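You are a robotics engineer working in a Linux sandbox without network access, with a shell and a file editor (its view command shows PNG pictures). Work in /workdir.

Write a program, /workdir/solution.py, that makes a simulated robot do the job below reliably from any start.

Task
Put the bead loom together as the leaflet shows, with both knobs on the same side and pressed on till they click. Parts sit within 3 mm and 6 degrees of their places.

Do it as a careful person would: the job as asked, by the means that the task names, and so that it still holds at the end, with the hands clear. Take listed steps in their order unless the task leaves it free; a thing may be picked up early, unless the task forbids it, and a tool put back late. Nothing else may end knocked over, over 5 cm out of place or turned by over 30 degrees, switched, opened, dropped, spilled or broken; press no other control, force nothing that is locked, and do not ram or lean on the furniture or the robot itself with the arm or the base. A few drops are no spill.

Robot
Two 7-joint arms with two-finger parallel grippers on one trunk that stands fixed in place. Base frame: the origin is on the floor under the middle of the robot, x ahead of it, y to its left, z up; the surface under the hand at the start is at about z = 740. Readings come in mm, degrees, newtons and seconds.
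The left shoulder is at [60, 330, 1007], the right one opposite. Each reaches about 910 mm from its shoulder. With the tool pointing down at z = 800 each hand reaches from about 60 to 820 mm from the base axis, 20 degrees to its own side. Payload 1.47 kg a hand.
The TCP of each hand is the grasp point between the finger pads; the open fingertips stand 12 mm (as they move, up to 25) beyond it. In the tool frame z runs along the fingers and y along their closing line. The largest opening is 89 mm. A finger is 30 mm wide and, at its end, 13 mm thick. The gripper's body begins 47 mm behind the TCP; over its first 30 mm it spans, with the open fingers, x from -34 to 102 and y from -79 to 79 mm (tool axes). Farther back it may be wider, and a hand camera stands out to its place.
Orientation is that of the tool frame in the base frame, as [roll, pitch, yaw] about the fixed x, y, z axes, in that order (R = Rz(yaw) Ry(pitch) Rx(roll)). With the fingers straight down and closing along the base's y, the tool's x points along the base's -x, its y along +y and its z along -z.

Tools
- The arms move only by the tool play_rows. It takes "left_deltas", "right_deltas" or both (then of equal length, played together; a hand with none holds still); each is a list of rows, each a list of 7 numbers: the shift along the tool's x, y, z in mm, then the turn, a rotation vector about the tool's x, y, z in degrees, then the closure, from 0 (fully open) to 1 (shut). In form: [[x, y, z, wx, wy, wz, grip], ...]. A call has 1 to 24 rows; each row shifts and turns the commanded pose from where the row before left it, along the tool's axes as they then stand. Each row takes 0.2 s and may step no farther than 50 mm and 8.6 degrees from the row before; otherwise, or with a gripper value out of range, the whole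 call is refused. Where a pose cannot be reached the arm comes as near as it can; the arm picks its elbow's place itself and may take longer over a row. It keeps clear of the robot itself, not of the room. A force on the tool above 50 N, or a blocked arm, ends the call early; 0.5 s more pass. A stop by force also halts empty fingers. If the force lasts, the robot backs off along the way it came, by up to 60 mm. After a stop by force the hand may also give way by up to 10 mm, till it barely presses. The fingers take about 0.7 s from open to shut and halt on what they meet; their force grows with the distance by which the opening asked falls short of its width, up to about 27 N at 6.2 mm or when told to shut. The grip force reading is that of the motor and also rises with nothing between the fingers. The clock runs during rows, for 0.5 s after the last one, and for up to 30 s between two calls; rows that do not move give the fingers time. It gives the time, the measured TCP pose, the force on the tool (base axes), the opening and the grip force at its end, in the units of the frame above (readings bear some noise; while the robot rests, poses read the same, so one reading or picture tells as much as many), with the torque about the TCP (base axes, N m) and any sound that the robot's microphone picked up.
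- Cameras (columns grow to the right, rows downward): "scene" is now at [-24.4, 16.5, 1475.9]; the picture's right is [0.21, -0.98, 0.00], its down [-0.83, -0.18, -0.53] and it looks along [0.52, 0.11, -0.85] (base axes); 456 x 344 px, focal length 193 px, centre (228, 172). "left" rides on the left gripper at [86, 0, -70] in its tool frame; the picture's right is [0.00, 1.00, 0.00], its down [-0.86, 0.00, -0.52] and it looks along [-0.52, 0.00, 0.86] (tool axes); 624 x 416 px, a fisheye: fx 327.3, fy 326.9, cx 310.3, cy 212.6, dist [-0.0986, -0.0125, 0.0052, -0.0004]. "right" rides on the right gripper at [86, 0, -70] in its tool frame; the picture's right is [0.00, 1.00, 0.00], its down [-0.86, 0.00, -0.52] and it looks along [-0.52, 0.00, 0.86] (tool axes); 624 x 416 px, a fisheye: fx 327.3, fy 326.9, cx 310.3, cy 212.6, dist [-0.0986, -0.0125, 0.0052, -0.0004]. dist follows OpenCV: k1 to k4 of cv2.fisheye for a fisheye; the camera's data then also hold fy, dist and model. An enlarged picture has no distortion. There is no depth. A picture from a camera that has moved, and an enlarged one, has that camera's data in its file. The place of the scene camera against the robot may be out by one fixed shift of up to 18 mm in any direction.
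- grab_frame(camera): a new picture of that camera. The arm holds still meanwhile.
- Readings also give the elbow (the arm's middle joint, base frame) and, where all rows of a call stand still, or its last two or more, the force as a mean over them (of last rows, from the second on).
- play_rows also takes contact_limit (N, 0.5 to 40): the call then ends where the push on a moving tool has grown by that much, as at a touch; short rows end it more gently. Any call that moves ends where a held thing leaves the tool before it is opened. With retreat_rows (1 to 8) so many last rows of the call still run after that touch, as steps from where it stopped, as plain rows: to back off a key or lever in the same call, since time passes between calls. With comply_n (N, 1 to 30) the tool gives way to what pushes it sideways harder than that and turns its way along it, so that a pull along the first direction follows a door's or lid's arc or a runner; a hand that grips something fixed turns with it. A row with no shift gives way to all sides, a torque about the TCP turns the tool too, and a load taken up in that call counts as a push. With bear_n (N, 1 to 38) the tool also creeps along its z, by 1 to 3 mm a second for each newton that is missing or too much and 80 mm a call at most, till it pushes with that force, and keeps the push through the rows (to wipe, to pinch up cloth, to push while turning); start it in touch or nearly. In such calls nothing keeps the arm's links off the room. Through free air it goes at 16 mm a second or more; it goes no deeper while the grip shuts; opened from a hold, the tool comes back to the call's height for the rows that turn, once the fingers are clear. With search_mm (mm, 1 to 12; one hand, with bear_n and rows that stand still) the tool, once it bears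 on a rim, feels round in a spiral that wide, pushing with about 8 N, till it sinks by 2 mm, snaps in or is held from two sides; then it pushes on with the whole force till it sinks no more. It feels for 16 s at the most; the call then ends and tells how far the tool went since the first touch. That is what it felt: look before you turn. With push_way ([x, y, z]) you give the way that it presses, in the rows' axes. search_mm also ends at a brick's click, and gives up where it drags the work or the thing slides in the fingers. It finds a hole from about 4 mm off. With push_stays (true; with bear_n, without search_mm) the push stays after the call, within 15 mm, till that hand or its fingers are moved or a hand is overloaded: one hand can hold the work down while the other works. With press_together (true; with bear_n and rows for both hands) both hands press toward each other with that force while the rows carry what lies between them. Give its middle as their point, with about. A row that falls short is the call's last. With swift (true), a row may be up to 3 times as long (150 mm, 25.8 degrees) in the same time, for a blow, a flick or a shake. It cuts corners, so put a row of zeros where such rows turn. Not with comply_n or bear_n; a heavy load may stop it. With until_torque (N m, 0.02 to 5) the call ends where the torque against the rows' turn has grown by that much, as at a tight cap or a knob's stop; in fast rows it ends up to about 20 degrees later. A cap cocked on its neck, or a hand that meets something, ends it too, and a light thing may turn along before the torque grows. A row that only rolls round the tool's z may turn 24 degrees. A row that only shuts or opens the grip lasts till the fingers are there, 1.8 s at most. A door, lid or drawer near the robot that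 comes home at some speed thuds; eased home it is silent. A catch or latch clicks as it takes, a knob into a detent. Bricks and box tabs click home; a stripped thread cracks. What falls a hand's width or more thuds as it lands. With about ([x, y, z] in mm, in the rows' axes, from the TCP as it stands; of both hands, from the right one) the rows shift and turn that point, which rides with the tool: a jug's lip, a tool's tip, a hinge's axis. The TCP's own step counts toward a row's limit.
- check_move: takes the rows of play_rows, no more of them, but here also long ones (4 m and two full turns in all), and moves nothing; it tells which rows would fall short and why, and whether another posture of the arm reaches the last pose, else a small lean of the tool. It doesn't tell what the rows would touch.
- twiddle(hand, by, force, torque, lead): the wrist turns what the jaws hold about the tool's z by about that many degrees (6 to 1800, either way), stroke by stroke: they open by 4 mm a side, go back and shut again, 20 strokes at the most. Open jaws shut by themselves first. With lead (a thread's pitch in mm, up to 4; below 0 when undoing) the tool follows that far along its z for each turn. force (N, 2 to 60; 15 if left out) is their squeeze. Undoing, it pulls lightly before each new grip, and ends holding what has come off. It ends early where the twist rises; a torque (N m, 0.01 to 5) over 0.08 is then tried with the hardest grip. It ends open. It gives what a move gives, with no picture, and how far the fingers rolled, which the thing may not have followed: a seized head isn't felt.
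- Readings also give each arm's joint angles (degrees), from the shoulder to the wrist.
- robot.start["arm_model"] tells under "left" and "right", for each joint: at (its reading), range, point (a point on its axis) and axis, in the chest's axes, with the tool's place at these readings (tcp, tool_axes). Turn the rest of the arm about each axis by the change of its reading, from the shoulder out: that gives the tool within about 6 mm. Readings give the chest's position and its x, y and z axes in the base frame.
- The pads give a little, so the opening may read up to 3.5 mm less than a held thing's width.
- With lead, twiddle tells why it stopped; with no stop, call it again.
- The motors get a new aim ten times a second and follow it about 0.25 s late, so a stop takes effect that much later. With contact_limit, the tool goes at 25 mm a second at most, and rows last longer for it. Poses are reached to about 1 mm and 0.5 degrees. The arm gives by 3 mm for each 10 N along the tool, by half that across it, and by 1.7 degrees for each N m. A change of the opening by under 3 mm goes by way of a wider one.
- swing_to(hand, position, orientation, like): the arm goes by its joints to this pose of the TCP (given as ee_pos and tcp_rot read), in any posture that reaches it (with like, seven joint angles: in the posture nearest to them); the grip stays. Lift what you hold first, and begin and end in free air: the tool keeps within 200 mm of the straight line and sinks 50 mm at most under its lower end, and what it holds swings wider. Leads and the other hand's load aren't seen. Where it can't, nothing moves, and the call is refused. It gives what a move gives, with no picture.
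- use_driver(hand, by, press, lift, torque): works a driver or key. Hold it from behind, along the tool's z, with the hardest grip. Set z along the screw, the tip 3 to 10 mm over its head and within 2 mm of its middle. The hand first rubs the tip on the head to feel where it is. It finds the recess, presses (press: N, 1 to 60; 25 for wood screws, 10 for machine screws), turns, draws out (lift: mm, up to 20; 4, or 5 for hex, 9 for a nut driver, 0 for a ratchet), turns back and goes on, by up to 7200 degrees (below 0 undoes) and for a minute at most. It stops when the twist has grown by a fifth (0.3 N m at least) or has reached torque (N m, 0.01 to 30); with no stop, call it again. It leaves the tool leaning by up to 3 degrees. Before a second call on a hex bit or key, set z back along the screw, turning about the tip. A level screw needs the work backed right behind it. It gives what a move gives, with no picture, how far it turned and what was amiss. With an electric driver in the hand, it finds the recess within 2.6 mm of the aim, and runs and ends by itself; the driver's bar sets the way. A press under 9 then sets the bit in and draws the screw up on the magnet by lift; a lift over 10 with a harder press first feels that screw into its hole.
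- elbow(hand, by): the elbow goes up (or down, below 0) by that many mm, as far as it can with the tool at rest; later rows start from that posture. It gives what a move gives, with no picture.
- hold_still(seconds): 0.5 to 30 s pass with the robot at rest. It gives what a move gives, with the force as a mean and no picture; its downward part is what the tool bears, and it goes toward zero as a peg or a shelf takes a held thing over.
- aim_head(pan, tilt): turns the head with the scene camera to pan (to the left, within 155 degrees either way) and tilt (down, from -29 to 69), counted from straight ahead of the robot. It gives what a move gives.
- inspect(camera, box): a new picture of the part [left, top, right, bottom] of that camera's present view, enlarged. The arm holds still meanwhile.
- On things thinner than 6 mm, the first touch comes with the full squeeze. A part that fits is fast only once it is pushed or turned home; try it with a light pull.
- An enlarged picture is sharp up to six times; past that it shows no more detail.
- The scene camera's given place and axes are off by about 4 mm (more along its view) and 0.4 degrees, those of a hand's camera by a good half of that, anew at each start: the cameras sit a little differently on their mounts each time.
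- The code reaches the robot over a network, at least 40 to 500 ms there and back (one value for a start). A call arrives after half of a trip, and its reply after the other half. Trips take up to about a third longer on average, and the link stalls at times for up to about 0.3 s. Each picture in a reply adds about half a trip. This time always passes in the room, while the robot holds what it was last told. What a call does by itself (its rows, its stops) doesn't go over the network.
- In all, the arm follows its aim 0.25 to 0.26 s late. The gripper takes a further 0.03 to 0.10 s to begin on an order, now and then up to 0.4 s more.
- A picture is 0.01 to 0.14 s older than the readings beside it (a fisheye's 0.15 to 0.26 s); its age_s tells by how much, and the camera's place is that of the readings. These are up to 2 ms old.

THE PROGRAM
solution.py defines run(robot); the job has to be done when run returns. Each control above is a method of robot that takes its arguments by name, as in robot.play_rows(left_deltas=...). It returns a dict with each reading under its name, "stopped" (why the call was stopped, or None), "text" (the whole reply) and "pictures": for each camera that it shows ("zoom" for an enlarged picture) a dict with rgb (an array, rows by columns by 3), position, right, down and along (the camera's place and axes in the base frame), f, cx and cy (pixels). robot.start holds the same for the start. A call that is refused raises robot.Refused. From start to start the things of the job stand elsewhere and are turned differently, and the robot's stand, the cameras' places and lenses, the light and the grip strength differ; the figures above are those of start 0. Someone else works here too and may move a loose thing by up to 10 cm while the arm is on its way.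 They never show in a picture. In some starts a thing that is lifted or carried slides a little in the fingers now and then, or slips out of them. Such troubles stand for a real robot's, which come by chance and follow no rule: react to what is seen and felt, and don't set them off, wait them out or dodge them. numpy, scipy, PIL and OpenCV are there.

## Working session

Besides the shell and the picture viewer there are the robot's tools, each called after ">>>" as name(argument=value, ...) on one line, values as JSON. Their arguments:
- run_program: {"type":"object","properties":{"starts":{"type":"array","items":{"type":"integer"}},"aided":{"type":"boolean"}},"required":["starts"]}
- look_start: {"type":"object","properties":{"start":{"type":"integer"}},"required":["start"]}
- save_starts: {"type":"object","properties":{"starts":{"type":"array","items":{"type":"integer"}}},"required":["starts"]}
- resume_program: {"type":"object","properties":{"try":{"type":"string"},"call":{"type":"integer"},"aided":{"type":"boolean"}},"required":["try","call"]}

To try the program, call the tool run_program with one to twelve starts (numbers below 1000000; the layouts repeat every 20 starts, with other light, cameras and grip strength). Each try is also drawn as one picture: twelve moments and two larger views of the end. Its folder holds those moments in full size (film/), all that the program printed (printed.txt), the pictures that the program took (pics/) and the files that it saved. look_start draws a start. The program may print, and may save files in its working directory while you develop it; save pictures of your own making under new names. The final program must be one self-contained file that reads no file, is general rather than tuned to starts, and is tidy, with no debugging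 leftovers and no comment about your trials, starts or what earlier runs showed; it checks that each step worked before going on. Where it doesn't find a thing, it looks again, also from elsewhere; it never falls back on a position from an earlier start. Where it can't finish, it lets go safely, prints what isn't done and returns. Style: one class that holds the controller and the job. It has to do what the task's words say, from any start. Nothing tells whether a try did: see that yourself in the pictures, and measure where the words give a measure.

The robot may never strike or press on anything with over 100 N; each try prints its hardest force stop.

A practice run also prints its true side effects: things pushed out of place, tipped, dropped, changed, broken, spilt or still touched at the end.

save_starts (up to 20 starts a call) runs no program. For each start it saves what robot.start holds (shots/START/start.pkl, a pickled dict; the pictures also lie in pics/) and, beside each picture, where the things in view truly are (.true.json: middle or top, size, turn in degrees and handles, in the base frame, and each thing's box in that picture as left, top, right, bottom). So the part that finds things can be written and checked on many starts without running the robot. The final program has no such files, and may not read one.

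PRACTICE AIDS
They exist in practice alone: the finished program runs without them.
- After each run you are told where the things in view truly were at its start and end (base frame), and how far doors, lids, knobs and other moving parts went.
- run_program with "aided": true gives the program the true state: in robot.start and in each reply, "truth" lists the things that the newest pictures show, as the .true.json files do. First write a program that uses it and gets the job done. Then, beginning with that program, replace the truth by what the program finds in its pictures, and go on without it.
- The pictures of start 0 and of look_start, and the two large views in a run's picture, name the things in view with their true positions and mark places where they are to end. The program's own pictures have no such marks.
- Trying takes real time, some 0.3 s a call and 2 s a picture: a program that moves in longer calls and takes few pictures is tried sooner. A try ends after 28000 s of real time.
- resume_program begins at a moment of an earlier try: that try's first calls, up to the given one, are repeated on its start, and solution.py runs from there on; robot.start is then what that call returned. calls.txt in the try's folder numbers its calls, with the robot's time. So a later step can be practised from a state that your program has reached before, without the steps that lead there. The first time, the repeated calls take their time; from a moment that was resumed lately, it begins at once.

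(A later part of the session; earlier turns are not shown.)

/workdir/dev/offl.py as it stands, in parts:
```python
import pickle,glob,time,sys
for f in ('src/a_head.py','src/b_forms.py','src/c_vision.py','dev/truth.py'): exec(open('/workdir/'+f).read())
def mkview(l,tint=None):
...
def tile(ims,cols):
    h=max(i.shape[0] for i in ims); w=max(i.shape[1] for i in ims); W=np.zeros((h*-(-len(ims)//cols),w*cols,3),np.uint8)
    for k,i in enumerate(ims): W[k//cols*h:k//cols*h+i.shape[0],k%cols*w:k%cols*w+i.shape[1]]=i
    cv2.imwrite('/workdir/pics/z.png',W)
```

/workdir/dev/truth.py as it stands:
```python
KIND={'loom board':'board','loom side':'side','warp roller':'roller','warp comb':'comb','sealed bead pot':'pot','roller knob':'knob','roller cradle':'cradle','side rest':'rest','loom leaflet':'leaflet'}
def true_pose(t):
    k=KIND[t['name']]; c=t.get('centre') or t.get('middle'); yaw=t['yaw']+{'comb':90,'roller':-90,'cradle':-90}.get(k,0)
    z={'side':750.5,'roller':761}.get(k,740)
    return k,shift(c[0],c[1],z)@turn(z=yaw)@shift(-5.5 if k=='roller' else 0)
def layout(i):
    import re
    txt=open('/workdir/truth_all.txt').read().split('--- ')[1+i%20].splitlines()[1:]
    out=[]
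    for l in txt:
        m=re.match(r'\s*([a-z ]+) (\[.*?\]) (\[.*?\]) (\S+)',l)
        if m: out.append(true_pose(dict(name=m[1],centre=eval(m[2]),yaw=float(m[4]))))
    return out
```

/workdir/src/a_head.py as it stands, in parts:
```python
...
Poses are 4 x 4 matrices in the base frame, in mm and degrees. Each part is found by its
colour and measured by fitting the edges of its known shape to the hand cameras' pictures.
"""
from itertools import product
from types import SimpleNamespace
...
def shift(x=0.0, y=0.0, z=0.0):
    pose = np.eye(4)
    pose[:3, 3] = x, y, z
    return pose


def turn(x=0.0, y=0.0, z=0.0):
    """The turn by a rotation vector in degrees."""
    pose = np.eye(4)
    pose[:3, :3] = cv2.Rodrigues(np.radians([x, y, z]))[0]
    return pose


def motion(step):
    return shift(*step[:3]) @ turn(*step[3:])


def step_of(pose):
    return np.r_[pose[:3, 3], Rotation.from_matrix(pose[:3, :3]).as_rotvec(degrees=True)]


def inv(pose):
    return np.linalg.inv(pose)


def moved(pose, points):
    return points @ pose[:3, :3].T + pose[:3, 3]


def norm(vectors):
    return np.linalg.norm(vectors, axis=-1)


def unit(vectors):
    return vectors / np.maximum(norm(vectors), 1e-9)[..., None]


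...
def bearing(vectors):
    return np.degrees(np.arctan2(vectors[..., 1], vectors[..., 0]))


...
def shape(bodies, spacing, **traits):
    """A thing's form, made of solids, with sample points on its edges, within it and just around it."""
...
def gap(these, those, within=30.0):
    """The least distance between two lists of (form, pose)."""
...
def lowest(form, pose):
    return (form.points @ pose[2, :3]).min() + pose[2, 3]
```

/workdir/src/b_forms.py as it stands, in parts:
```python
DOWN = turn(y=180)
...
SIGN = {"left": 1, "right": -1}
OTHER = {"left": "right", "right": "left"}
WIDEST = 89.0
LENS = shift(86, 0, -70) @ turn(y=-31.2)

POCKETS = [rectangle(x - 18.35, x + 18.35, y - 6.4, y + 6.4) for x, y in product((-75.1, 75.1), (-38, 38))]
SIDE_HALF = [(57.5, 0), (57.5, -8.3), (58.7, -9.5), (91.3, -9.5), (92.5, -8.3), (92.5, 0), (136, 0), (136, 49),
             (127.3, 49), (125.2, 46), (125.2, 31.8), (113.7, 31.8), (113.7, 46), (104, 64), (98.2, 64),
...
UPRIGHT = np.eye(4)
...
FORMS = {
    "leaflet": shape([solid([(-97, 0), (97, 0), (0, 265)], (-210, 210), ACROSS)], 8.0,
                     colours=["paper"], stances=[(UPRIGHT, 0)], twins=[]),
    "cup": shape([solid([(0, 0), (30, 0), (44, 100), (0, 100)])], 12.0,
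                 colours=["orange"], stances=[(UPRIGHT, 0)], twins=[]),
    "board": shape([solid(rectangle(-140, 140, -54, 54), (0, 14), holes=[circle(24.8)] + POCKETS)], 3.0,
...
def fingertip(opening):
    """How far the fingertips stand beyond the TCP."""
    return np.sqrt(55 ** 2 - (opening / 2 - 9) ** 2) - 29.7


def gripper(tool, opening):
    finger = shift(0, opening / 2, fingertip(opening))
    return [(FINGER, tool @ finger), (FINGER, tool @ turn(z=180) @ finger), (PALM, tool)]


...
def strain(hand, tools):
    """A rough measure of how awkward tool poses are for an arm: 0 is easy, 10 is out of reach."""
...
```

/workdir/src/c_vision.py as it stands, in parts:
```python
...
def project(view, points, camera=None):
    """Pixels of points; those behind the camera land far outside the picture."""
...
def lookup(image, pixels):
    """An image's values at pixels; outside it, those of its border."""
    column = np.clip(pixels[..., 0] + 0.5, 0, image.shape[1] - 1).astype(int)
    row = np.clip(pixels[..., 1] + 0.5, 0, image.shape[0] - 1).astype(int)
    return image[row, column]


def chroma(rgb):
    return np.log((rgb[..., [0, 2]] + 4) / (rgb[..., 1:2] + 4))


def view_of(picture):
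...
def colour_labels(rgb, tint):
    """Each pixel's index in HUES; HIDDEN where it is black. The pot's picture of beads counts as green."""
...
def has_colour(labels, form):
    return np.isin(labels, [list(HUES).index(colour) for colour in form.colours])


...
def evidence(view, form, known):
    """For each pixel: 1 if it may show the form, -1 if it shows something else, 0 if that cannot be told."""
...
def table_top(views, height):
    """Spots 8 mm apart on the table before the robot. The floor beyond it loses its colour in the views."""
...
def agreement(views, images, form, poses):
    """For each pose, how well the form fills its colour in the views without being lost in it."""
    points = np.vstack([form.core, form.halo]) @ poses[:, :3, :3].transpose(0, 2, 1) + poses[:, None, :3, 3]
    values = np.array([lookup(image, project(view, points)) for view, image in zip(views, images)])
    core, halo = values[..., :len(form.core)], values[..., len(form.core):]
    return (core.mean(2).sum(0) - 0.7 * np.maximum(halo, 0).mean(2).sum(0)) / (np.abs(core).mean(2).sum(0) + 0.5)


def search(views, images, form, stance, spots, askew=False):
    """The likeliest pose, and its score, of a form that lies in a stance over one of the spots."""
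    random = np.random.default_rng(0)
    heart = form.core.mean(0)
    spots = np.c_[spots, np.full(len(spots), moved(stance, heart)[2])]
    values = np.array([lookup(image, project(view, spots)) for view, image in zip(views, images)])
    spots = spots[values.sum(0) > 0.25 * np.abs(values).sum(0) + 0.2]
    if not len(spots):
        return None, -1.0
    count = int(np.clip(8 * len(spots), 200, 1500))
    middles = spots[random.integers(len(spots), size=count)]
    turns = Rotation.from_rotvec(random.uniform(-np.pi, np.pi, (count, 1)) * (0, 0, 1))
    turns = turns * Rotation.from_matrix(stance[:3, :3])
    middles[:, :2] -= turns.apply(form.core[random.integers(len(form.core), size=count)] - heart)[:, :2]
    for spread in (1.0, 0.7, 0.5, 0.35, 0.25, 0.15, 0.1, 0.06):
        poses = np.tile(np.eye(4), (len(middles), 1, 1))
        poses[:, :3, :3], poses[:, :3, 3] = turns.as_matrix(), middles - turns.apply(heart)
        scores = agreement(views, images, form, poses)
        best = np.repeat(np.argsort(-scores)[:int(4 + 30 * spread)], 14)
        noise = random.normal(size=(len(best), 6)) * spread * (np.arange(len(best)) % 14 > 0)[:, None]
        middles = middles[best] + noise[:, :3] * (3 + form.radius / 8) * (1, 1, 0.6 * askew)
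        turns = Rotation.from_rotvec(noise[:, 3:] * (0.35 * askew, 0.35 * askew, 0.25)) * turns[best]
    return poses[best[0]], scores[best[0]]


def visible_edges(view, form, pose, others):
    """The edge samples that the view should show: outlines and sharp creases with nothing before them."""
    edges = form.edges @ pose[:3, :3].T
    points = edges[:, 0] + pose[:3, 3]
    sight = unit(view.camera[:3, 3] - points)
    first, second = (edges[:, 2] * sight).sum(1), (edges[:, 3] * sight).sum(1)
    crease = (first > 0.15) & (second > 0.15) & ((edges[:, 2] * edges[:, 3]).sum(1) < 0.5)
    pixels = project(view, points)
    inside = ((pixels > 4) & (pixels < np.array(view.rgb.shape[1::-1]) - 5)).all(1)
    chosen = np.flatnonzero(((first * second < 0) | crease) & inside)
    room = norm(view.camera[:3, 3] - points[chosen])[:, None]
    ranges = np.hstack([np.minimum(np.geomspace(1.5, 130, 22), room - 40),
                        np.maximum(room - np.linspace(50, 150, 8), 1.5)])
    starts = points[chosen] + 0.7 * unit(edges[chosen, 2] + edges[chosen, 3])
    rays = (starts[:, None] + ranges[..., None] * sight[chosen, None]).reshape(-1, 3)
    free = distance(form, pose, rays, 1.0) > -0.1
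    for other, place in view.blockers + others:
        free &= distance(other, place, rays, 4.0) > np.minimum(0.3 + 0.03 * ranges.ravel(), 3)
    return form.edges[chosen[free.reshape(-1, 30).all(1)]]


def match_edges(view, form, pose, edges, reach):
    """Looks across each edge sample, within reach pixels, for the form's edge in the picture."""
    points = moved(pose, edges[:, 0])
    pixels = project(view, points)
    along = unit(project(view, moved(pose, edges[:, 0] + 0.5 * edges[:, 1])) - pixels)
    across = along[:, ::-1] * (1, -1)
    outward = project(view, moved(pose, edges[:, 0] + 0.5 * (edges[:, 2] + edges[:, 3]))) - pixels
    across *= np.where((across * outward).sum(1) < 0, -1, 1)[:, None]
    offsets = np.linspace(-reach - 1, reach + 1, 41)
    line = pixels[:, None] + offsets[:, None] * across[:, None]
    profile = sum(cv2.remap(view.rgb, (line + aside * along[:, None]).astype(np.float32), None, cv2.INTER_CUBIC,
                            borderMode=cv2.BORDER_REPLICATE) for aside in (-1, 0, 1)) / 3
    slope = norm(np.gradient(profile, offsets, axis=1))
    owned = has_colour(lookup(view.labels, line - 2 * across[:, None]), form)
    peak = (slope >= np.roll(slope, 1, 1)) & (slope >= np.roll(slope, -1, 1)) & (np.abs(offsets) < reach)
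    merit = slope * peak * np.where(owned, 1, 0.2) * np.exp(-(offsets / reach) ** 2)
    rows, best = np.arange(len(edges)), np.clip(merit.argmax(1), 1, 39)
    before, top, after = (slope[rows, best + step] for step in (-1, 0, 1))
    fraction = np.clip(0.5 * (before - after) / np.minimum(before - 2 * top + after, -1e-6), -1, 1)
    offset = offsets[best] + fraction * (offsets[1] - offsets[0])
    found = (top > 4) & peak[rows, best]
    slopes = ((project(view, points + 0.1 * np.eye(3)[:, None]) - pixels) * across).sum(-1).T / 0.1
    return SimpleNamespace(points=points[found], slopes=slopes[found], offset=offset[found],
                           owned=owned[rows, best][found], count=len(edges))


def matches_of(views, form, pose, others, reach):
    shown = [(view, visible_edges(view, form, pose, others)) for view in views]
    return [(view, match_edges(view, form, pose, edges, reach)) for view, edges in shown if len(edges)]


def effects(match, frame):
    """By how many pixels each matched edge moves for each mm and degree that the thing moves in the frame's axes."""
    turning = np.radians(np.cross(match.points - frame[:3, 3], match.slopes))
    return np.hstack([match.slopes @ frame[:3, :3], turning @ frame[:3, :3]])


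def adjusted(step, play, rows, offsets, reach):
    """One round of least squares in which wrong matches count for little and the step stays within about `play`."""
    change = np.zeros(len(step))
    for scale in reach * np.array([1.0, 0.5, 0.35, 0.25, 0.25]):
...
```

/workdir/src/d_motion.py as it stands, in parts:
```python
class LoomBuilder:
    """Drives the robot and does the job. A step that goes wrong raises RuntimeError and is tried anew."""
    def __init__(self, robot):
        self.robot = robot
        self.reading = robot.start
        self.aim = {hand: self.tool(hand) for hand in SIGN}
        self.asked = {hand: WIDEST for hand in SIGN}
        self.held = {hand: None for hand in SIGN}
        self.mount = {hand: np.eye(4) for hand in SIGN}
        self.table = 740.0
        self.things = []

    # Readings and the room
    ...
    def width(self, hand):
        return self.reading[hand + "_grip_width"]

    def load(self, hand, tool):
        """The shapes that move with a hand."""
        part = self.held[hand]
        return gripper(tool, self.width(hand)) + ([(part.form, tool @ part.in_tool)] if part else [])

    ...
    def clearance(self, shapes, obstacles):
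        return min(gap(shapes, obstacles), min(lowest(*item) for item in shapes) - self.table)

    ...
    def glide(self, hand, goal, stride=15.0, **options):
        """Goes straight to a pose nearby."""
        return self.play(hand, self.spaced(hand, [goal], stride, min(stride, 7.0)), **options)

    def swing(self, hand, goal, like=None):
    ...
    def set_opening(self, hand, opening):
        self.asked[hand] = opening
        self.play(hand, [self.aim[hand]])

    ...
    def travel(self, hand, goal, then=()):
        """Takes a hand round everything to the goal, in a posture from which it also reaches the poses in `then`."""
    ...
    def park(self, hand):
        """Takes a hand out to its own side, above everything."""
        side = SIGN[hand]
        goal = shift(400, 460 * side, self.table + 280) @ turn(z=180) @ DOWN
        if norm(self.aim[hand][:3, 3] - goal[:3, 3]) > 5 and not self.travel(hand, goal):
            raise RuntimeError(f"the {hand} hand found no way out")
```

```bash
cd /workdir; python3 - <<'E'
s=open('src/c_vision.py').read()
a=s.index('def search('); b=s.index('def visible_edges(')
s=s[:a]+'''def scattered(form, poses, axes, noise, random):
    """The poses, each shifted and turned at random by about `noise`, six numbers in the given axes."""
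    heart, steps = form.core.mean(0), random.normal(size=(len(poses), 6)) * noise
    result = poses.copy()
    result[:, :3, :3] = Rotation.from_rotvec(steps[:, 3:] @ axes.T, degrees=True).as_matrix() @ poses[:, :3, :3]
    result[:, :3, 3] += steps[:, :3] @ axes.T + (poses - result)[:, :3, :3] @ heart
    return result


def guesses(views, images, form, stance, spots, random):
    """Random poses in a stance that put some of the form over a spot where its colour shows."""
    spots = np.c_[spots, np.full(len(spots), moved(stance, form.core)[:, 2].mean())]
    values = np.array([lookup(image, project(view, spots)) for view, image in zip(views, images)])
    spots = spots[values.sum(0) > 0.25 * np.abs(values).sum(0) + 0.2]
    count = int(np.clip(8 * len(spots), 200, 1500)) if len(spots) else 0
    poses = np.tile(stance, (count, 1, 1))
    for pose in poses:
        pose[:] = turn(z=random.uniform(0, 360)) @ pose
        pose[:2, 3] += (random.choice(spots) - moved(pose, random.choice(form.core)))[:2]
    return poses


def search(views, images, form, poses, axes, noise, random):
    """Breeds from some poses the one that agrees best with the colours, and gives its score too."""
    for spread in (1.0, 0.7, 0.5, 0.35, 0.25, 0.15, 0.1):
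        best = poses[np.argsort(-agreement(views, images, form, poses))[:int(4 + 30 * spread)]]
        poses = np.vstack([best, scattered(form, np.repeat(best, 13, 0), axes, spread * np.array(noise), random)])
    scores = agreement(views, images, form, poses)
    return poses[scores.argmax()], scores.max()


'''+s[b:]
s=s.replace("np.minimum(0.3 + 0.03 * ranges.ravel(), 3)","np.minimum(0.3 + 0.02 * ranges.ravel(), 1.5)").replace("rays, 4.0)","rays, 2.0)")
a=s.index('def match_edges(')
s=s[:a]+'''def match_edges(view, form, pose, edges, reach):
    """Looks across each edge sample, about reach mm either way, for the form's edge in the picture.

    Offsets are shares of that reach; slopes tell how they change as the points move in the base frame.
    """
    points = moved(pose, edges[:, 0])
    pixels = project(view, points)
    along = unit(project(view, moved(pose, edges[:, 0] + 0.5 * edges[:, 1])) - pixels)
    across = along[:, ::-1] * (1, -1)
    outward = project(view, moved(pose, edges[:, 0] + 0.5 * (edges[:, 2] + edges[:, 3]))) - pixels
    across *= np.where((across * outward).sum(1) < 0, -1, 1)[:, None]
    slopes = ((project(view, points + 0.1 * np.eye(3)[:, None]) - pixels) * across).sum(-1).T / 0.1
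    span = max(reach * np.median(norm(slopes)), 2 + reach / 2)
    offsets = np.linspace(-span - 1, span + 1, 41)
    line = pixels[:, None] + offsets[:, None] * across[:, None]
    profile = sum(cv2.remap(view.rgb, (line + aside * along[:, None]).astype(np.float32), None, cv2.INTER_CUBIC,
                            borderMode=cv2.BORDER_REPLICATE) for aside in (-1, 0, 1)) / 3
    contrast = norm(np.gradient(profile, offsets, axis=1))
    owned = has_colour(lookup(view.labels, line - 2.5 * across[:, None]), form)
    peak = (contrast >= np.roll(contrast, 1, 1)) & (contrast >= np.roll(contrast, -1, 1)) & (np.abs(offsets) < span)
    merit = contrast * peak * np.where(owned, 1, 0.2) * np.exp(-(offsets / span) ** 2)
    rows, best = np.arange(len(edges)), np.clip(merit.argmax(1), 1, 39)
    before, top, after = (contrast[rows, best + step] for step in (-1, 0, 1))
    fraction = np.clip(0.5 * (before - after) / np.minimum(before - 2 * top + after, -1e-6), -1, 1)
    offset = offsets[best] + fraction * (offsets[1] - offsets[0])
    found = (top > 2.5) & peak[rows, best]
    return SimpleNamespace(view=view, points=points[found], slopes=slopes[found] / span, offsets=offset[found] / span,
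                           owned=owned[rows, best][found], count=len(edges))


def matches_of(views, form, pose, others, reach):
    shown = [(view, visible_edges(view, form, pose, others)) for view in views]
    return [match_edges(view, form, pose, edges, reach) for view, edges in shown if len(edges)]


def effects(match, frame):
    """How the matched edges move for each mm and degree that the thing moves in the frame's axes."""
    turning = np.radians(np.cross(match.points - frame[:3, 3], match.slopes))
    return np.hstack([match.slopes @ frame[:3, :3], turning @ frame[:3, :3]])


def adjusted(step, play, rows, matches):
    """One round of least squares in which wrong matches count for little and the step stays within about `play`."""
    offsets = np.concatenate([match.offsets for match in matches])
    trust = np.concatenate([np.where(match.owned, 400, 80) / max(match.count, 25) for match in matches])
    rows, play, change = np.vstack(rows), np.array(play, float), np.zeros(len(step))
    for scale in (1.0, 0.5, 0.35, 0.25, 0.25):
        weights = trust / (1 + ((offsets - rows @ change) / scale) ** 2)
        change = np.linalg.solve((rows.T * weights) @ rows + np.diag(play ** -2),
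                                 rows.T @ (weights * offsets) - step / play ** 2)
    return step + change


def fit(views, form, pose, frame, play, others, reaches=(7, 4, 2, 1, 0.6)):
    """Fits a pose to the views' edges. It may move by about `play`, six numbers in the frame's axes.

    Gives the pose, the share of its edges that the pictures bear out, and the number of edges in view.
    """
    step, fitted = np.zeros(6), pose
    for reach in reaches:
        matches = matches_of(views, form, fitted, others, reach)
        if not matches:
            return SimpleNamespace(pose=pose, share=0.0, count=0)
        step = adjusted(step, play, [effects(match, frame @ shift(*step[:3])) for match in matches], matches)
        fitted = frame @ motion(step) @ inv(frame) @ pose
    matches = matches_of(views, form, fitted, others, 0.8)
    count = sum(match.count for match in matches)
    good = sum((match.owned & (np.abs(match.offsets) < 0.6)).sum() for match in matches)
    return SimpleNamespace(pose=fitted, share=good / (count + 3), count=count)


'''
open('src/c_vision.py','w').write(s)

s=open('src/d_motion.py').read()
s=s.replace('''        self.table = 740.0
        self.things = []
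''','''        self.tint = {}
        self.table = 740.0
        self.spots = None
        self.things = []
        self.board = None
        self.slots = []
        self.shunned = []
        self.random = np.random.default_rng(0)
''')
open('src/d_motion.py','w').write(s)
E
cat > src/e_look.py <<'E'
    # Looking

    def shoot(self, hand, *things):
        """A view by a hand's camera: the whole of it, or enlarged to some things."""
        if things:
            wide = view_of(self.robot.start["pictures"][hand])
            points = np.vstack([moved(thing.pose, thing.form.points) for thing in things])
            size = np.array(wide.rgb.shape[1::-1])
            pixels = np.clip(project(wide, points, self.tool(hand) @ LENS @ turn(z=90)), 0, size)
            half = np.clip(np.ptp(pixels, axis=0).max() / 2 + 25, 70, size.min() / 2)
            middle = np.clip((pixels.min(0) + pixels.max(0)) / 2, half, size - half)
            box = np.r_[middle - half, middle + half].astype(int).tolist()
            view = view_of(self.robot.inspect(camera=hand, box=box)["pictures"]["zoom"])
        else:
            view = view_of(self.robot.grab_frame(camera=hand)["pictures"][hand])
        if hand not in self.tint:
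            self.tint[hand] = np.median(chroma(view.rgb[60:260, 180:440]), axis=(0, 1))
        view.hand, view.lens, view.given = hand, self.tool(hand) @ LENS, view.camera
        view.labels = colour_labels(view.rgb, self.tint[hand])
        view.blockers = [item for side in SIGN for item in gripper(self.tool(side), self.width(side))]
        self.remount([view])
        return view

    def remount(self, views):
        for view in views:
            view.camera = view.lens @ self.mount[view.hand] @ inv(view.lens) @ view.given

    def look_at(self, hand, point, away, yaw, tilt=-31.0):
        """Points a camera at a point from some mm away, tilted from straight down, with about the given yaw."""
        yaws = yaw + np.arange(-180, 180, 20)
        tools = np.array([shift(*point) @ turn(z=angle) @ DOWN @ turn(y=tilt) @ shift(z=-away) @ inv(LENS)
                          for angle in yaws])
        obstacles = self.obstacles() + self.load(OTHER[hand], self.tool(OTHER[hand]))
        costs = strain(hand, tools) + np.abs(yaws - yaw) / 40
        free = [tools[index] for index in np.argsort(costs)
                if costs[index] < 7 and self.clearance(self.load(hand, tools[index]), obstacles) > 25]
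        return any(self.travel(hand, tool) for tool in free[:4])

    def others_than(self, thing):
        return [(other.form, other.pose) for other in self.things if other is not thing]

    def measure(self, thing, views, play=RESTING):
        """Fits a thing, and a loose one's twins, near its pose. Takes the pose over if the pictures bear it out."""
        frame = shift(*moved(thing.pose, thing.form.middle))
        fits = [fit(views, thing.form, thing.pose @ twin, frame, play, self.others_than(thing))
                for twin in [UPRIGHT] + ([] if thing.slot else thing.form.twins)]
        best = max(fits, key=lambda result: (result.share - (0.15 if result is fits[0] else 0.3)) * result.count)
        if best.share > 0.45:
            self.relocate(thing, best.pose)
        return best.share > 0.45

    def relocate(self, thing, pose):
        if thing is self.board:
            for part in self.things:
                if part.slot:
                    part.pose = pose @ inv(thing.pose) @ part.pose
        thing.pose = pose

    def find(self, kind, views, spots):
        """Searches the views for a thing of a kind that is not yet known, and adds it."""
        form, known = FORMS[kind], self.others_than(None)
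        images = [evidence(view, form, known) for view in views]
        noise = (3 + form.radius / 8,) * 2 + (0, 0, 0, 14)
        found = []
        for rank, (stance, height) in enumerate(form.stances):
            stance = shift(z=self.table + height - lowest(form, stance)) @ stance
            for _ in range(3):
                poses = guesses(views, images, form, stance, spots, self.random)
                if not len(poses):
                    break
                pose, score = search(views, images, form, poses, np.eye(3), noise, self.random)
                fits = [fit(views, form, pose @ twin, shift(*moved(pose, form.middle)), RESTING, known, (5, 3, 1.5))
                        for twin in [UPRIGHT] + form.twins]
                best = max(fits, key=lambda one: (one.share - (0.1 if one is fits[0] else 0.3)) * one.count)
                if score > 0.3 and (best.share > 0.3 or kind == "cup"):
                    found.append((score + best.share - 0.1 * rank, best.pose))
                    break
        if found:
            self.add(kind, max(found, key=lambda item: item[0])[1])
        return bool(found)

    def add(self, kind, pose):
        self.things.append(SimpleNamespace(kind=kind, form=FORMS[kind], pose=pose, slot=None, in_tool=None))

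    def all_of(self, kind):
        return [thing for thing in self.things if thing.kind == kind]

    def missing(self):
        return [kind for kind, count in COUNTS.items() for _ in range(count - len(self.all_of(kind)))]

    def overview(self, stations):
        """Whole views from high above some stations on the left half of the table, and likewise on the right."""
        views = []
        for hand, side in SIGN.items():
            self.set_opening(hand, WIDEST)
            for x, y, yaw in stations:
                if self.look_at(hand, (x, y * side, self.table), 430, yaw * side, 0):
                    views.append(self.shoot(hand))
            self.park(hand)
        return views

    def survey(self):
        """Looks the table over, from further stations if need be, till every thing is known."""
        views = []
        for stations in STATIONS:
            views += self.overview(stations)
            self.spots = table_top(views, self.table)
            for kind in self.missing():
                self.find(kind, views, self.spots)
            if set(self.missing()) <= {"cup"}:
                break
        return views

    def add_stands(self):
        """The sides stand in a rest and the rollers lie in a cradle, each midway between its two parts."""
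        for kind in ("side", "roller"):
            poses = [part.pose for part in self.all_of(kind)]
            if len(poses) == 2 and norm(poses[0][:3, 3] - poses[1][:3, 3]) < 75:
                x, y, _ = (poses[0][:3, 3] + poses[1][:3, 3]) / 2
                self.add("stand", shift(x, y, self.table) @ turn(z=bearing(poses[0][:, 0])))

    def calibrate(self):
        """Views the board from several sides to learn how the cameras sit on their mounts and how high the table is."""
        views, board = [], self.board
        for hand, side in SIGN.items():
            for yaw, tilt in ((70, -45), (160, 15), (250, -45), (290, 0)):
                if self.look_at(hand, moved(board.pose, board.form.middle), 250, yaw * side, tilt):
                    views.append(self.shoot(hand, board))
            self.park(hand)
        step, start = np.zeros(18), board.pose
        for reach in (8, 5, 3, 2, 1, 0.6, 0.6):
            matches = matches_of(views, board.form, board.pose, self.others_than(board), reach)
            rows = [np.hstack([effects(match, start)]
                              + [-effects(match, match.view.lens) * (match.view.hand == hand) for hand in SIGN])
                    for match in matches]
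            step = adjusted(step, (10, 10, 2, 0.05, 0.05, 10) + (3, 3, 3, 0.3, 0.3, 0.3) * 2, rows, matches)
            board.pose = start @ motion(step[:6])
            self.mount = {"left": motion(step[6:12]), "right": motion(step[12:])}
            self.remount(views)
        rise, self.table = board.pose[2, 3] - self.table, board.pose[2, 3]
        for thing in self.things:
            if thing is not board:
                thing.pose = shift(z=rise) @ thing.pose
        return self.measure(board, views)

E
python3 - <<'E'
s=open('/workdir/src/b_forms.py').read()
s=s.replace('''
POCKETS =''','''RESTING = (8, 8, 0.1, 0.1, 0.1, 8)
COUNTS = {"leaflet": 1, "cup": 1, "board": 1, "pot": 1, "side": 2, "knob": 2, "comb": 2, "roller": 2}
STATIONS = [[(470, 330, 270), (470, 120, 90)], [(380, 300, 180), (600, 200, 180)], [(520, 480, 90), (330, 80, 200)]]

POCKETS =''')
open('/workdir/src/b_forms.py','w').write(s)
E
cat > src/f_plan.py <<'E'
    # Planning

    def effort(self, hand, tools):
        """The strain of tool poses, raised near those where this hand has failed before."""
        costs = strain(hand, tools)
        for failed, tool in self.shunned:
            if failed == hand:
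                alike = (tools[..., :3, :3] * tool[:3, :3]).sum((-1, -2)) > 2.7
                costs = costs + 2.5 * (alike & (norm(tools[..., :3, 3] - tool[:3, 3]) < 80))
        return costs

    def stage(self, form, grips, pose, obstacles, margin=2.5):
        """The tool poses at which a part in a pose could be held, for each grip and symmetry, with their costs."""
        tools = (pose @ form.symmetries)[None] @ grips.tools[:, None]
        tips = tools[..., 2, 3] + tools[..., 2, 2] * fingertip(grips.widths)[:, None] - 13.7 * np.abs(tools[..., 2, 0])
        costs = np.array([np.where(tips > self.table + 1.2, self.effort(hand, tools), np.inf) for hand in SIGN])
        return SimpleNamespace(tools=tools, costs=costs, obstacles=obstacles, margin=margin,
                               checked=np.zeros(tools.shape[:2], bool))

    def crowding(self, tool, width, stage):
        """The cost of how near things the opened gripper comes on its way in; infinite if it would touch."""
        least = 10.0
        if min(lowest(*item) for item in gripper(tool, width)) < self.table + 1.2:
            return np.inf
        for back in (0, 18, 40):
            least = gap(gripper(tool @ shift(z=-back), width + SLACK), stage.obstacles, least)
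            if least < stage.margin:
                return np.inf
        return (10 - least) / 10

    def plans(self, form, grips, stages, handicaps=(0, 0), limit=14.0):
        """Yields ways to hold a part through all stages, the cheapest first. Collisions are checked as needed."""
        base = grips.costs + np.array(handicaps, float)[:, None]
        suits = {}
        while True:
            totals = base + sum(stage.costs.min(2) for stage in stages)
            arm, grip = np.unravel_index(totals.argmin(), totals.shape)
            if totals[arm, grip] > limit:
                return
            if grip not in suits:
                opened = gripper(grips.tools[grip], grips.widths[grip] + SLACK)
                suits[grip] = len(grips.tools) == 1 or gap(opened, [(form, UPRIGHT)], 4.0) > 3
                base[:, grip] += 0 if suits[grip] else np.inf
                continue
            chosen = [(stage, stage.costs[arm, grip].argmin()) for stage in stages]
            unchecked = [(stage, index) for stage, index in chosen if not stage.checked[grip, index]]
            for stage, index in unchecked[:1]:
                stage.checked[grip, index] = True
                stage.costs[:, grip, index] += self.crowding(stage.tools[grip, index], grips.widths[grip], stage)
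            if not unchecked:
                yield SimpleNamespace(cost=totals[arm, grip], hand=list(SIGN)[arm], width=grips.widths[grip],
                                      grip=grips.tools[grip], tools=[stage.tools[grip, index] for stage, index in chosen])
                base[arm, grip] = np.inf

    def only(self, hand):
        return [0 if side == hand else np.inf for side in SIGN]

    def slot_pose(self, slot):
        return (slot.host.part if slot.host and slot.host.part else self.board).pose @ (
            slot.local if not slot.host or slot.host.part else slot.host.local @ slot.local)

    def slot_stage(self, part, slot, grips):
        """The stage at which a part is set into a slot. A knob needs the other hand to hold its roller."""
        stage = self.stage(part.form, grips, self.slot_pose(slot), self.obstacles(part), 1.5)
        if slot.host:
            holds = self.slot_pose(slot.host) @ turn(z=180) @ DOWN @ shift(z=-15)
            stage.costs += np.array([self.effort(OTHER[hand], holds) for hand in SIGN])[:, None, None]
        return stage

    def direct_plan(self, part, slot):
        grips = part.form.grips
        stages = [self.stage(part.form, grips, part.pose, self.obstacles(part)), self.slot_stage(part, slot, grips)]
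        return next(self.plans(part.form, grips, stages), None)

    def pairing(self, slots):
        """The loose parts in the order that suits some slots of one kind best, and the cost of that."""
        parts = [part for part in self.all_of(slots[0].kind) if not part.slot]
        plans = [[self.direct_plan(part, slot) for slot in slots] for part in parts]
        costs = [[plan.cost if plan else 20 for plan in row] for row in plans]
        orders = [(sum(costs[index][place] for place, index in enumerate(order)), order)
                  for order in permutations(range(len(parts)), min(len(parts), len(slots)))]
        cost, order = min(orders)
        return [parts[index] for index in order], cost

E
cat > src/g_job.py <<'E'
    # Handling

    def withdraw(self, hand):
        """Lets go and draws the fingers out backwards."""
        self.held[hand] = None
        if self.asked[hand] == 0:
            self.set_opening(hand, min(self.width(hand) + SLACK, WIDEST))
        self.glide(hand, self.aim[hand] @ shift(z=-45), 9.0)

    def grasp(self, hand, part, tool, width):
        """Closes a hand on a part, looking before and after it lowers the fingers round it."""
        grip = inv(part.pose) @ tool
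        self.set_opening(hand, width + SLACK)
        if not self.travel(hand, tool @ shift(z=-45), [tool]):
            self.shunned.append((hand, tool))
            raise RuntimeError(f"no way to the {part.kind}")
        for guarded in (True, False):
            before = part.pose
            if not self.measure(part, [self.shoot(hand, part)]):
                self.things.remove(part)
                raise RuntimeError(f"the {part.kind} is not where it was")
            change = step_of(inv(before) @ part.pose)
            if norm(change[:3]) > (9 if guarded else 4) or norm(change[3:]) > 12:
                raise RuntimeError(f"the {part.kind} lies otherwise than it seemed")
            if guarded:
                self.glide(hand, part.pose @ grip @ shift(z=-38))
                if self.glide(hand, part.pose @ grip, 3.0, contact_limit=5):
                    self.shunned.append((hand, tool))
                    raise RuntimeError(f"the fingers met something at the {part.kind}")
        self.swing(hand, part.pose @ grip)
        self.set_opening(hand, 0)
        if abs(self.width(hand) - width + 0.7) > 3:
            self.shunned.append((hand, tool))
            raise RuntimeError(f"the fingers did not close squarely on the {part.kind}")
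        return grip

    def pick(self, part, plan):
        hand = plan.hand
        self.park(OTHER[hand])
        part.in_tool = inv(self.grasp(hand, part, plan.tools[0], plan.width))
        part.width, self.held[hand] = plan.width, part
        rise = 12.0
        while rise < 60 and self.clearance([(part.form, shift(z=rise) @ part.pose)], self.obstacles()) < 10:
            rise += 6
        self.glide(hand, shift(z=rise) @ self.aim[hand], 6.0)
        self.check_hold(hand)

    def holds(self, hand):
        return self.width(hand) > self.held[hand].width - 4

    def check_hold(self, hand, *others):
        """Measures how the held part lies in the fingers, where it may have slid. Gives the view."""
        part, tool = self.held[hand], self.tool(hand)
        if not self.holds(hand):
            raise RuntimeError(f"the {part.kind} slipped out")
        view = self.shoot(hand, part, *others)
        frame, known = tool @ shift(z=12), self.others_than(part)
        best = fit([view], part.form, part.pose, frame, (1.5, 0.3, 1.5, 0.3, 2, 0.5), known)
        if best.share < 0.6:
            noise = np.array([5, 0.3, 8, 0.5, 20, 0.5])
            poses = scattered(part.form, np.tile(part.pose, (600, 1, 1)), tool[:3, :3], 1.5 * noise, self.random)
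            pose, _ = search([view], [evidence(view, part.form, [])], part.form, poses, tool[:3, :3], noise, self.random)
            best = max(best, fit([view], part.form, pose, frame, (6, 1, 6, 1, 10, 1), known), key=lambda one: one.share)
        if best.share > 0.35:
            part.pose, part.in_tool = best.pose, inv(tool) @ best.pose
        return view

    def place_plan(self, hand, slot):
        part = self.held[hand]
        grips = SimpleNamespace(tools=inv(part.in_tool)[None], widths=np.array([part.width]), costs=np.zeros(1))
        plan = next(self.plans(part.form, grips, [self.slot_stage(part, slot, grips)], self.only(hand)), None)
        if not plan:
            raise RuntimeError(f"the {part.kind} cannot be set in as it is held")
        return inv(self.slot_pose(slot)) @ plan.tools[0] @ part.in_tool

    def tool_over(self, hand, slot, symmetry, height, aside=(0, 0)):
        """The tool's pose with the held part some mm out of its slot."""
        return self.slot_pose(slot) @ shift(*aside, height) @ symmetry @ inv(self.held[hand].in_tool)

    def height_over(self, hand, slot):
        return (inv(self.slot_pose(slot)) @ self.held[hand].pose)[2, 3]

    def place(self, hand, slot):
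        part = self.held[hand]
        self.park(OTHER[hand])
        symmetry = self.place_plan(hand, slot)
        hover, home = (self.tool_over(hand, slot, symmetry, height) for height in (slot.depth + 14, 0))
        if not self.travel(hand, hover, [home]):
            self.shunned.append((hand, home))
            raise RuntimeError(f"no way to the {part.kind}'s place")
        if slot.host:
            self.steady(OTHER[hand], slot.host.part, self.load(hand, hover) + gripper(home, part.width + SLACK))
        for aside in ((0, 0), (0, 0), (1, 0), (-1, 0), (0, 1), (0, -1)):
            view = self.check_hold(hand) if slot.host else self.check_hold(hand, self.board)
            if not slot.host and not self.measure(self.board, [view]):
                raise RuntimeError("the board is not where it was")
            symmetry = self.place_plan(hand, slot)
            self.glide(hand, self.tool_over(hand, slot, symmetry, slot.depth + 6, aside), 5.0)
            self.swing(hand, self.tool_over(hand, slot, symmetry, slot.depth + 2, aside))
            if self.insert(hand, slot, self.tool_over(hand, slot, symmetry, -2, aside)):
                break
            self.glide(hand, self.tool_over(hand, slot, symmetry, slot.depth + 10, aside), 5.0)
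        else:
            raise RuntimeError(f"the {part.kind} does not go in")
        self.withdraw(hand)
        if slot.host:
            self.withdraw(OTHER[hand])
        part.slot, slot.part = slot, part
        part.pose = self.slot_pose(slot) @ symmetry
        view = self.shoot(hand, part, self.board)
        self.measure(self.board, [view])
        self.measure(part, [view], (2, 2, 1, 2, 2, 2))

    def insert(self, hand, slot, goal):
        """Pushes the held part gently into its slot, a knob on till it clicks, and tells whether it got home."""
        self.glide(hand, goal, 1.5, contact_limit=4)
        if slot.host:
            while self.height_over(hand, slot) < 9 and "click" not in self.reading["text"]:
                push = norm(np.array(self.reading[hand + "_wrist_force"]))
                if push > 35 or self.height_over(hand, slot) < -6:
                    break
                self.play(hand, [shift(*-self.slot_pose(slot)[:3, 2]) @ self.aim[hand]])
        return self.holds(hand) and self.height_over(hand, slot) < 2

    def steady(self, hand, roller, busy):
        """Grips a roller in the loom so that it stays put while its knob is pressed on."""
        grips = roller.form.grips
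        stage = self.stage(roller.form, grips, roller.pose, self.obstacles(roller) + busy)
        plan = next(self.plans(roller.form, grips, [stage], self.only(hand)), None)
        if not plan:
            raise RuntimeError("the roller cannot be held")
        self.grasp(hand, roller, plan.tools[0], plan.width)
        view = self.shoot(hand, roller, self.board)
        self.measure(self.board, [view])
        self.measure(roller, [view])

    # The job

    def add_slots(self, kind, depth, poses, hosts=(None, None)):
        slots = [SimpleNamespace(kind=kind, depth=depth, local=pose, host=host, part=None)
                 for pose, host in zip(poses, hosts)]
        self.slots += slots
        return slots

    def lay_out(self):
        """Lists the parts' places on the board in the leaflet's order, and the knobs' on their rollers."""
        self.add_slots("pot", 8, [shift(z=6)])
        self.add_slots("side", 9.5, [shift(0, 38 * way, 14) for way in (1, -1)])
        rollers = self.add_slots("roller", 22, [shift(119.5 * way, 0, 50.8) @ turn(z=90) for way in (1, -1)])
        self.add_slots("knob", 13, [shift(45.5) @ turn(y=90)] * 2, rollers)
        self.add_slots("comb", 20, [shift(90.3 * way, 0, 58) @ turn(z=90) for way in (1, -1)])

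    def choose_knob_side(self):
        """Turns the rollers' places so that the long pins point to the side where the knobs go on more easily."""
        costs = []
        for _ in range(2):
            costs.append(self.pairing([slot for slot in self.slots if slot.kind == "knob"])[1])
            self.reverse_rollers()
        if costs[1] < costs[0]:
            self.reverse_rollers()

    def reverse_rollers(self):
        for slot in self.slots:
            if slot.kind == "roller":
                slot.local = slot.local @ turn(z=180)

    def fill(self, slot):
        hand = next((hand for hand, part in self.held.items() if part), None)
        if not hand:
            if slot.kind in self.missing():
                self.survey()
            if slot.kind == "roller" and not any(roller.slot for roller in self.all_of("roller")):
                self.choose_knob_side()
            parts, _ = self.pairing([other for other in self.slots if other.kind == slot.kind and not other.part])
            plan = self.direct_plan(parts[0], slot) if parts else None
            if not plan:
                raise RuntimeError(f"no {slot.kind} can be taken")
            self.pick(parts[0], plan)
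            hand = plan.hand
        self.place(hand, slot)

    def recover(self):
        for hand, part in self.held.items():
            if part and not self.holds(hand):
                self.things.remove(part)
                self.held[hand] = None
            if not self.held[hand] and self.tool(hand)[2, 3] < self.table + 130:
                self.withdraw(hand)
                self.glide(hand, shift(z=50) @ self.aim[hand])

    def build(self):
        for hand in SIGN:
            self.glide(hand, shift(z=max(self.table + 330 - self.aim[hand][2, 3], 1)) @ self.aim[hand], 30.0)
        views = self.survey()
        self.board = self.all_of("board")[0]
        self.add_stands()
        self.calibrate()
        self.remount(views)
        for thing in self.things:
            if thing.kind in ("pot", "side", "roller", "knob", "comb"):
                self.measure(thing, views)
        self.lay_out()
        for slot in self.slots:
            for _ in range(4):
                try:
                    self.fill(slot)
                    break
                except RuntimeError as trouble:
                    print(trouble)
                    self.recover()
            else:
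                return
        for hand in SIGN:
            self.park(hand)


def run(robot):
    LoomBuilder(robot).build()
E
sed -i 's/from itertools import product/from itertools import permutations, product/' src/a_head.py
sed -i 's/^WIDEST = 89.0/WIDEST = 89.0\nSLACK = 13.0/' src/b_forms.py
python3 - <<'E'
import pickle
exec(open('/workdir/dev/offl.py').read())
L=pickle.load(open('runs/014_start0/log.pkl','rb')); l=L[3]; v=view_of(l['pic']); print(np.round(inv(l['tool']@LENS)@v.camera,3))
E
```

```text
[[-0.001 -1.     0.001 -0.418]
 [ 1.    -0.001 -0.    -0.2  ]
 [ 0.     0.001  1.     0.59 ]
 [ 0.     0.     0.     1.   ]]
```

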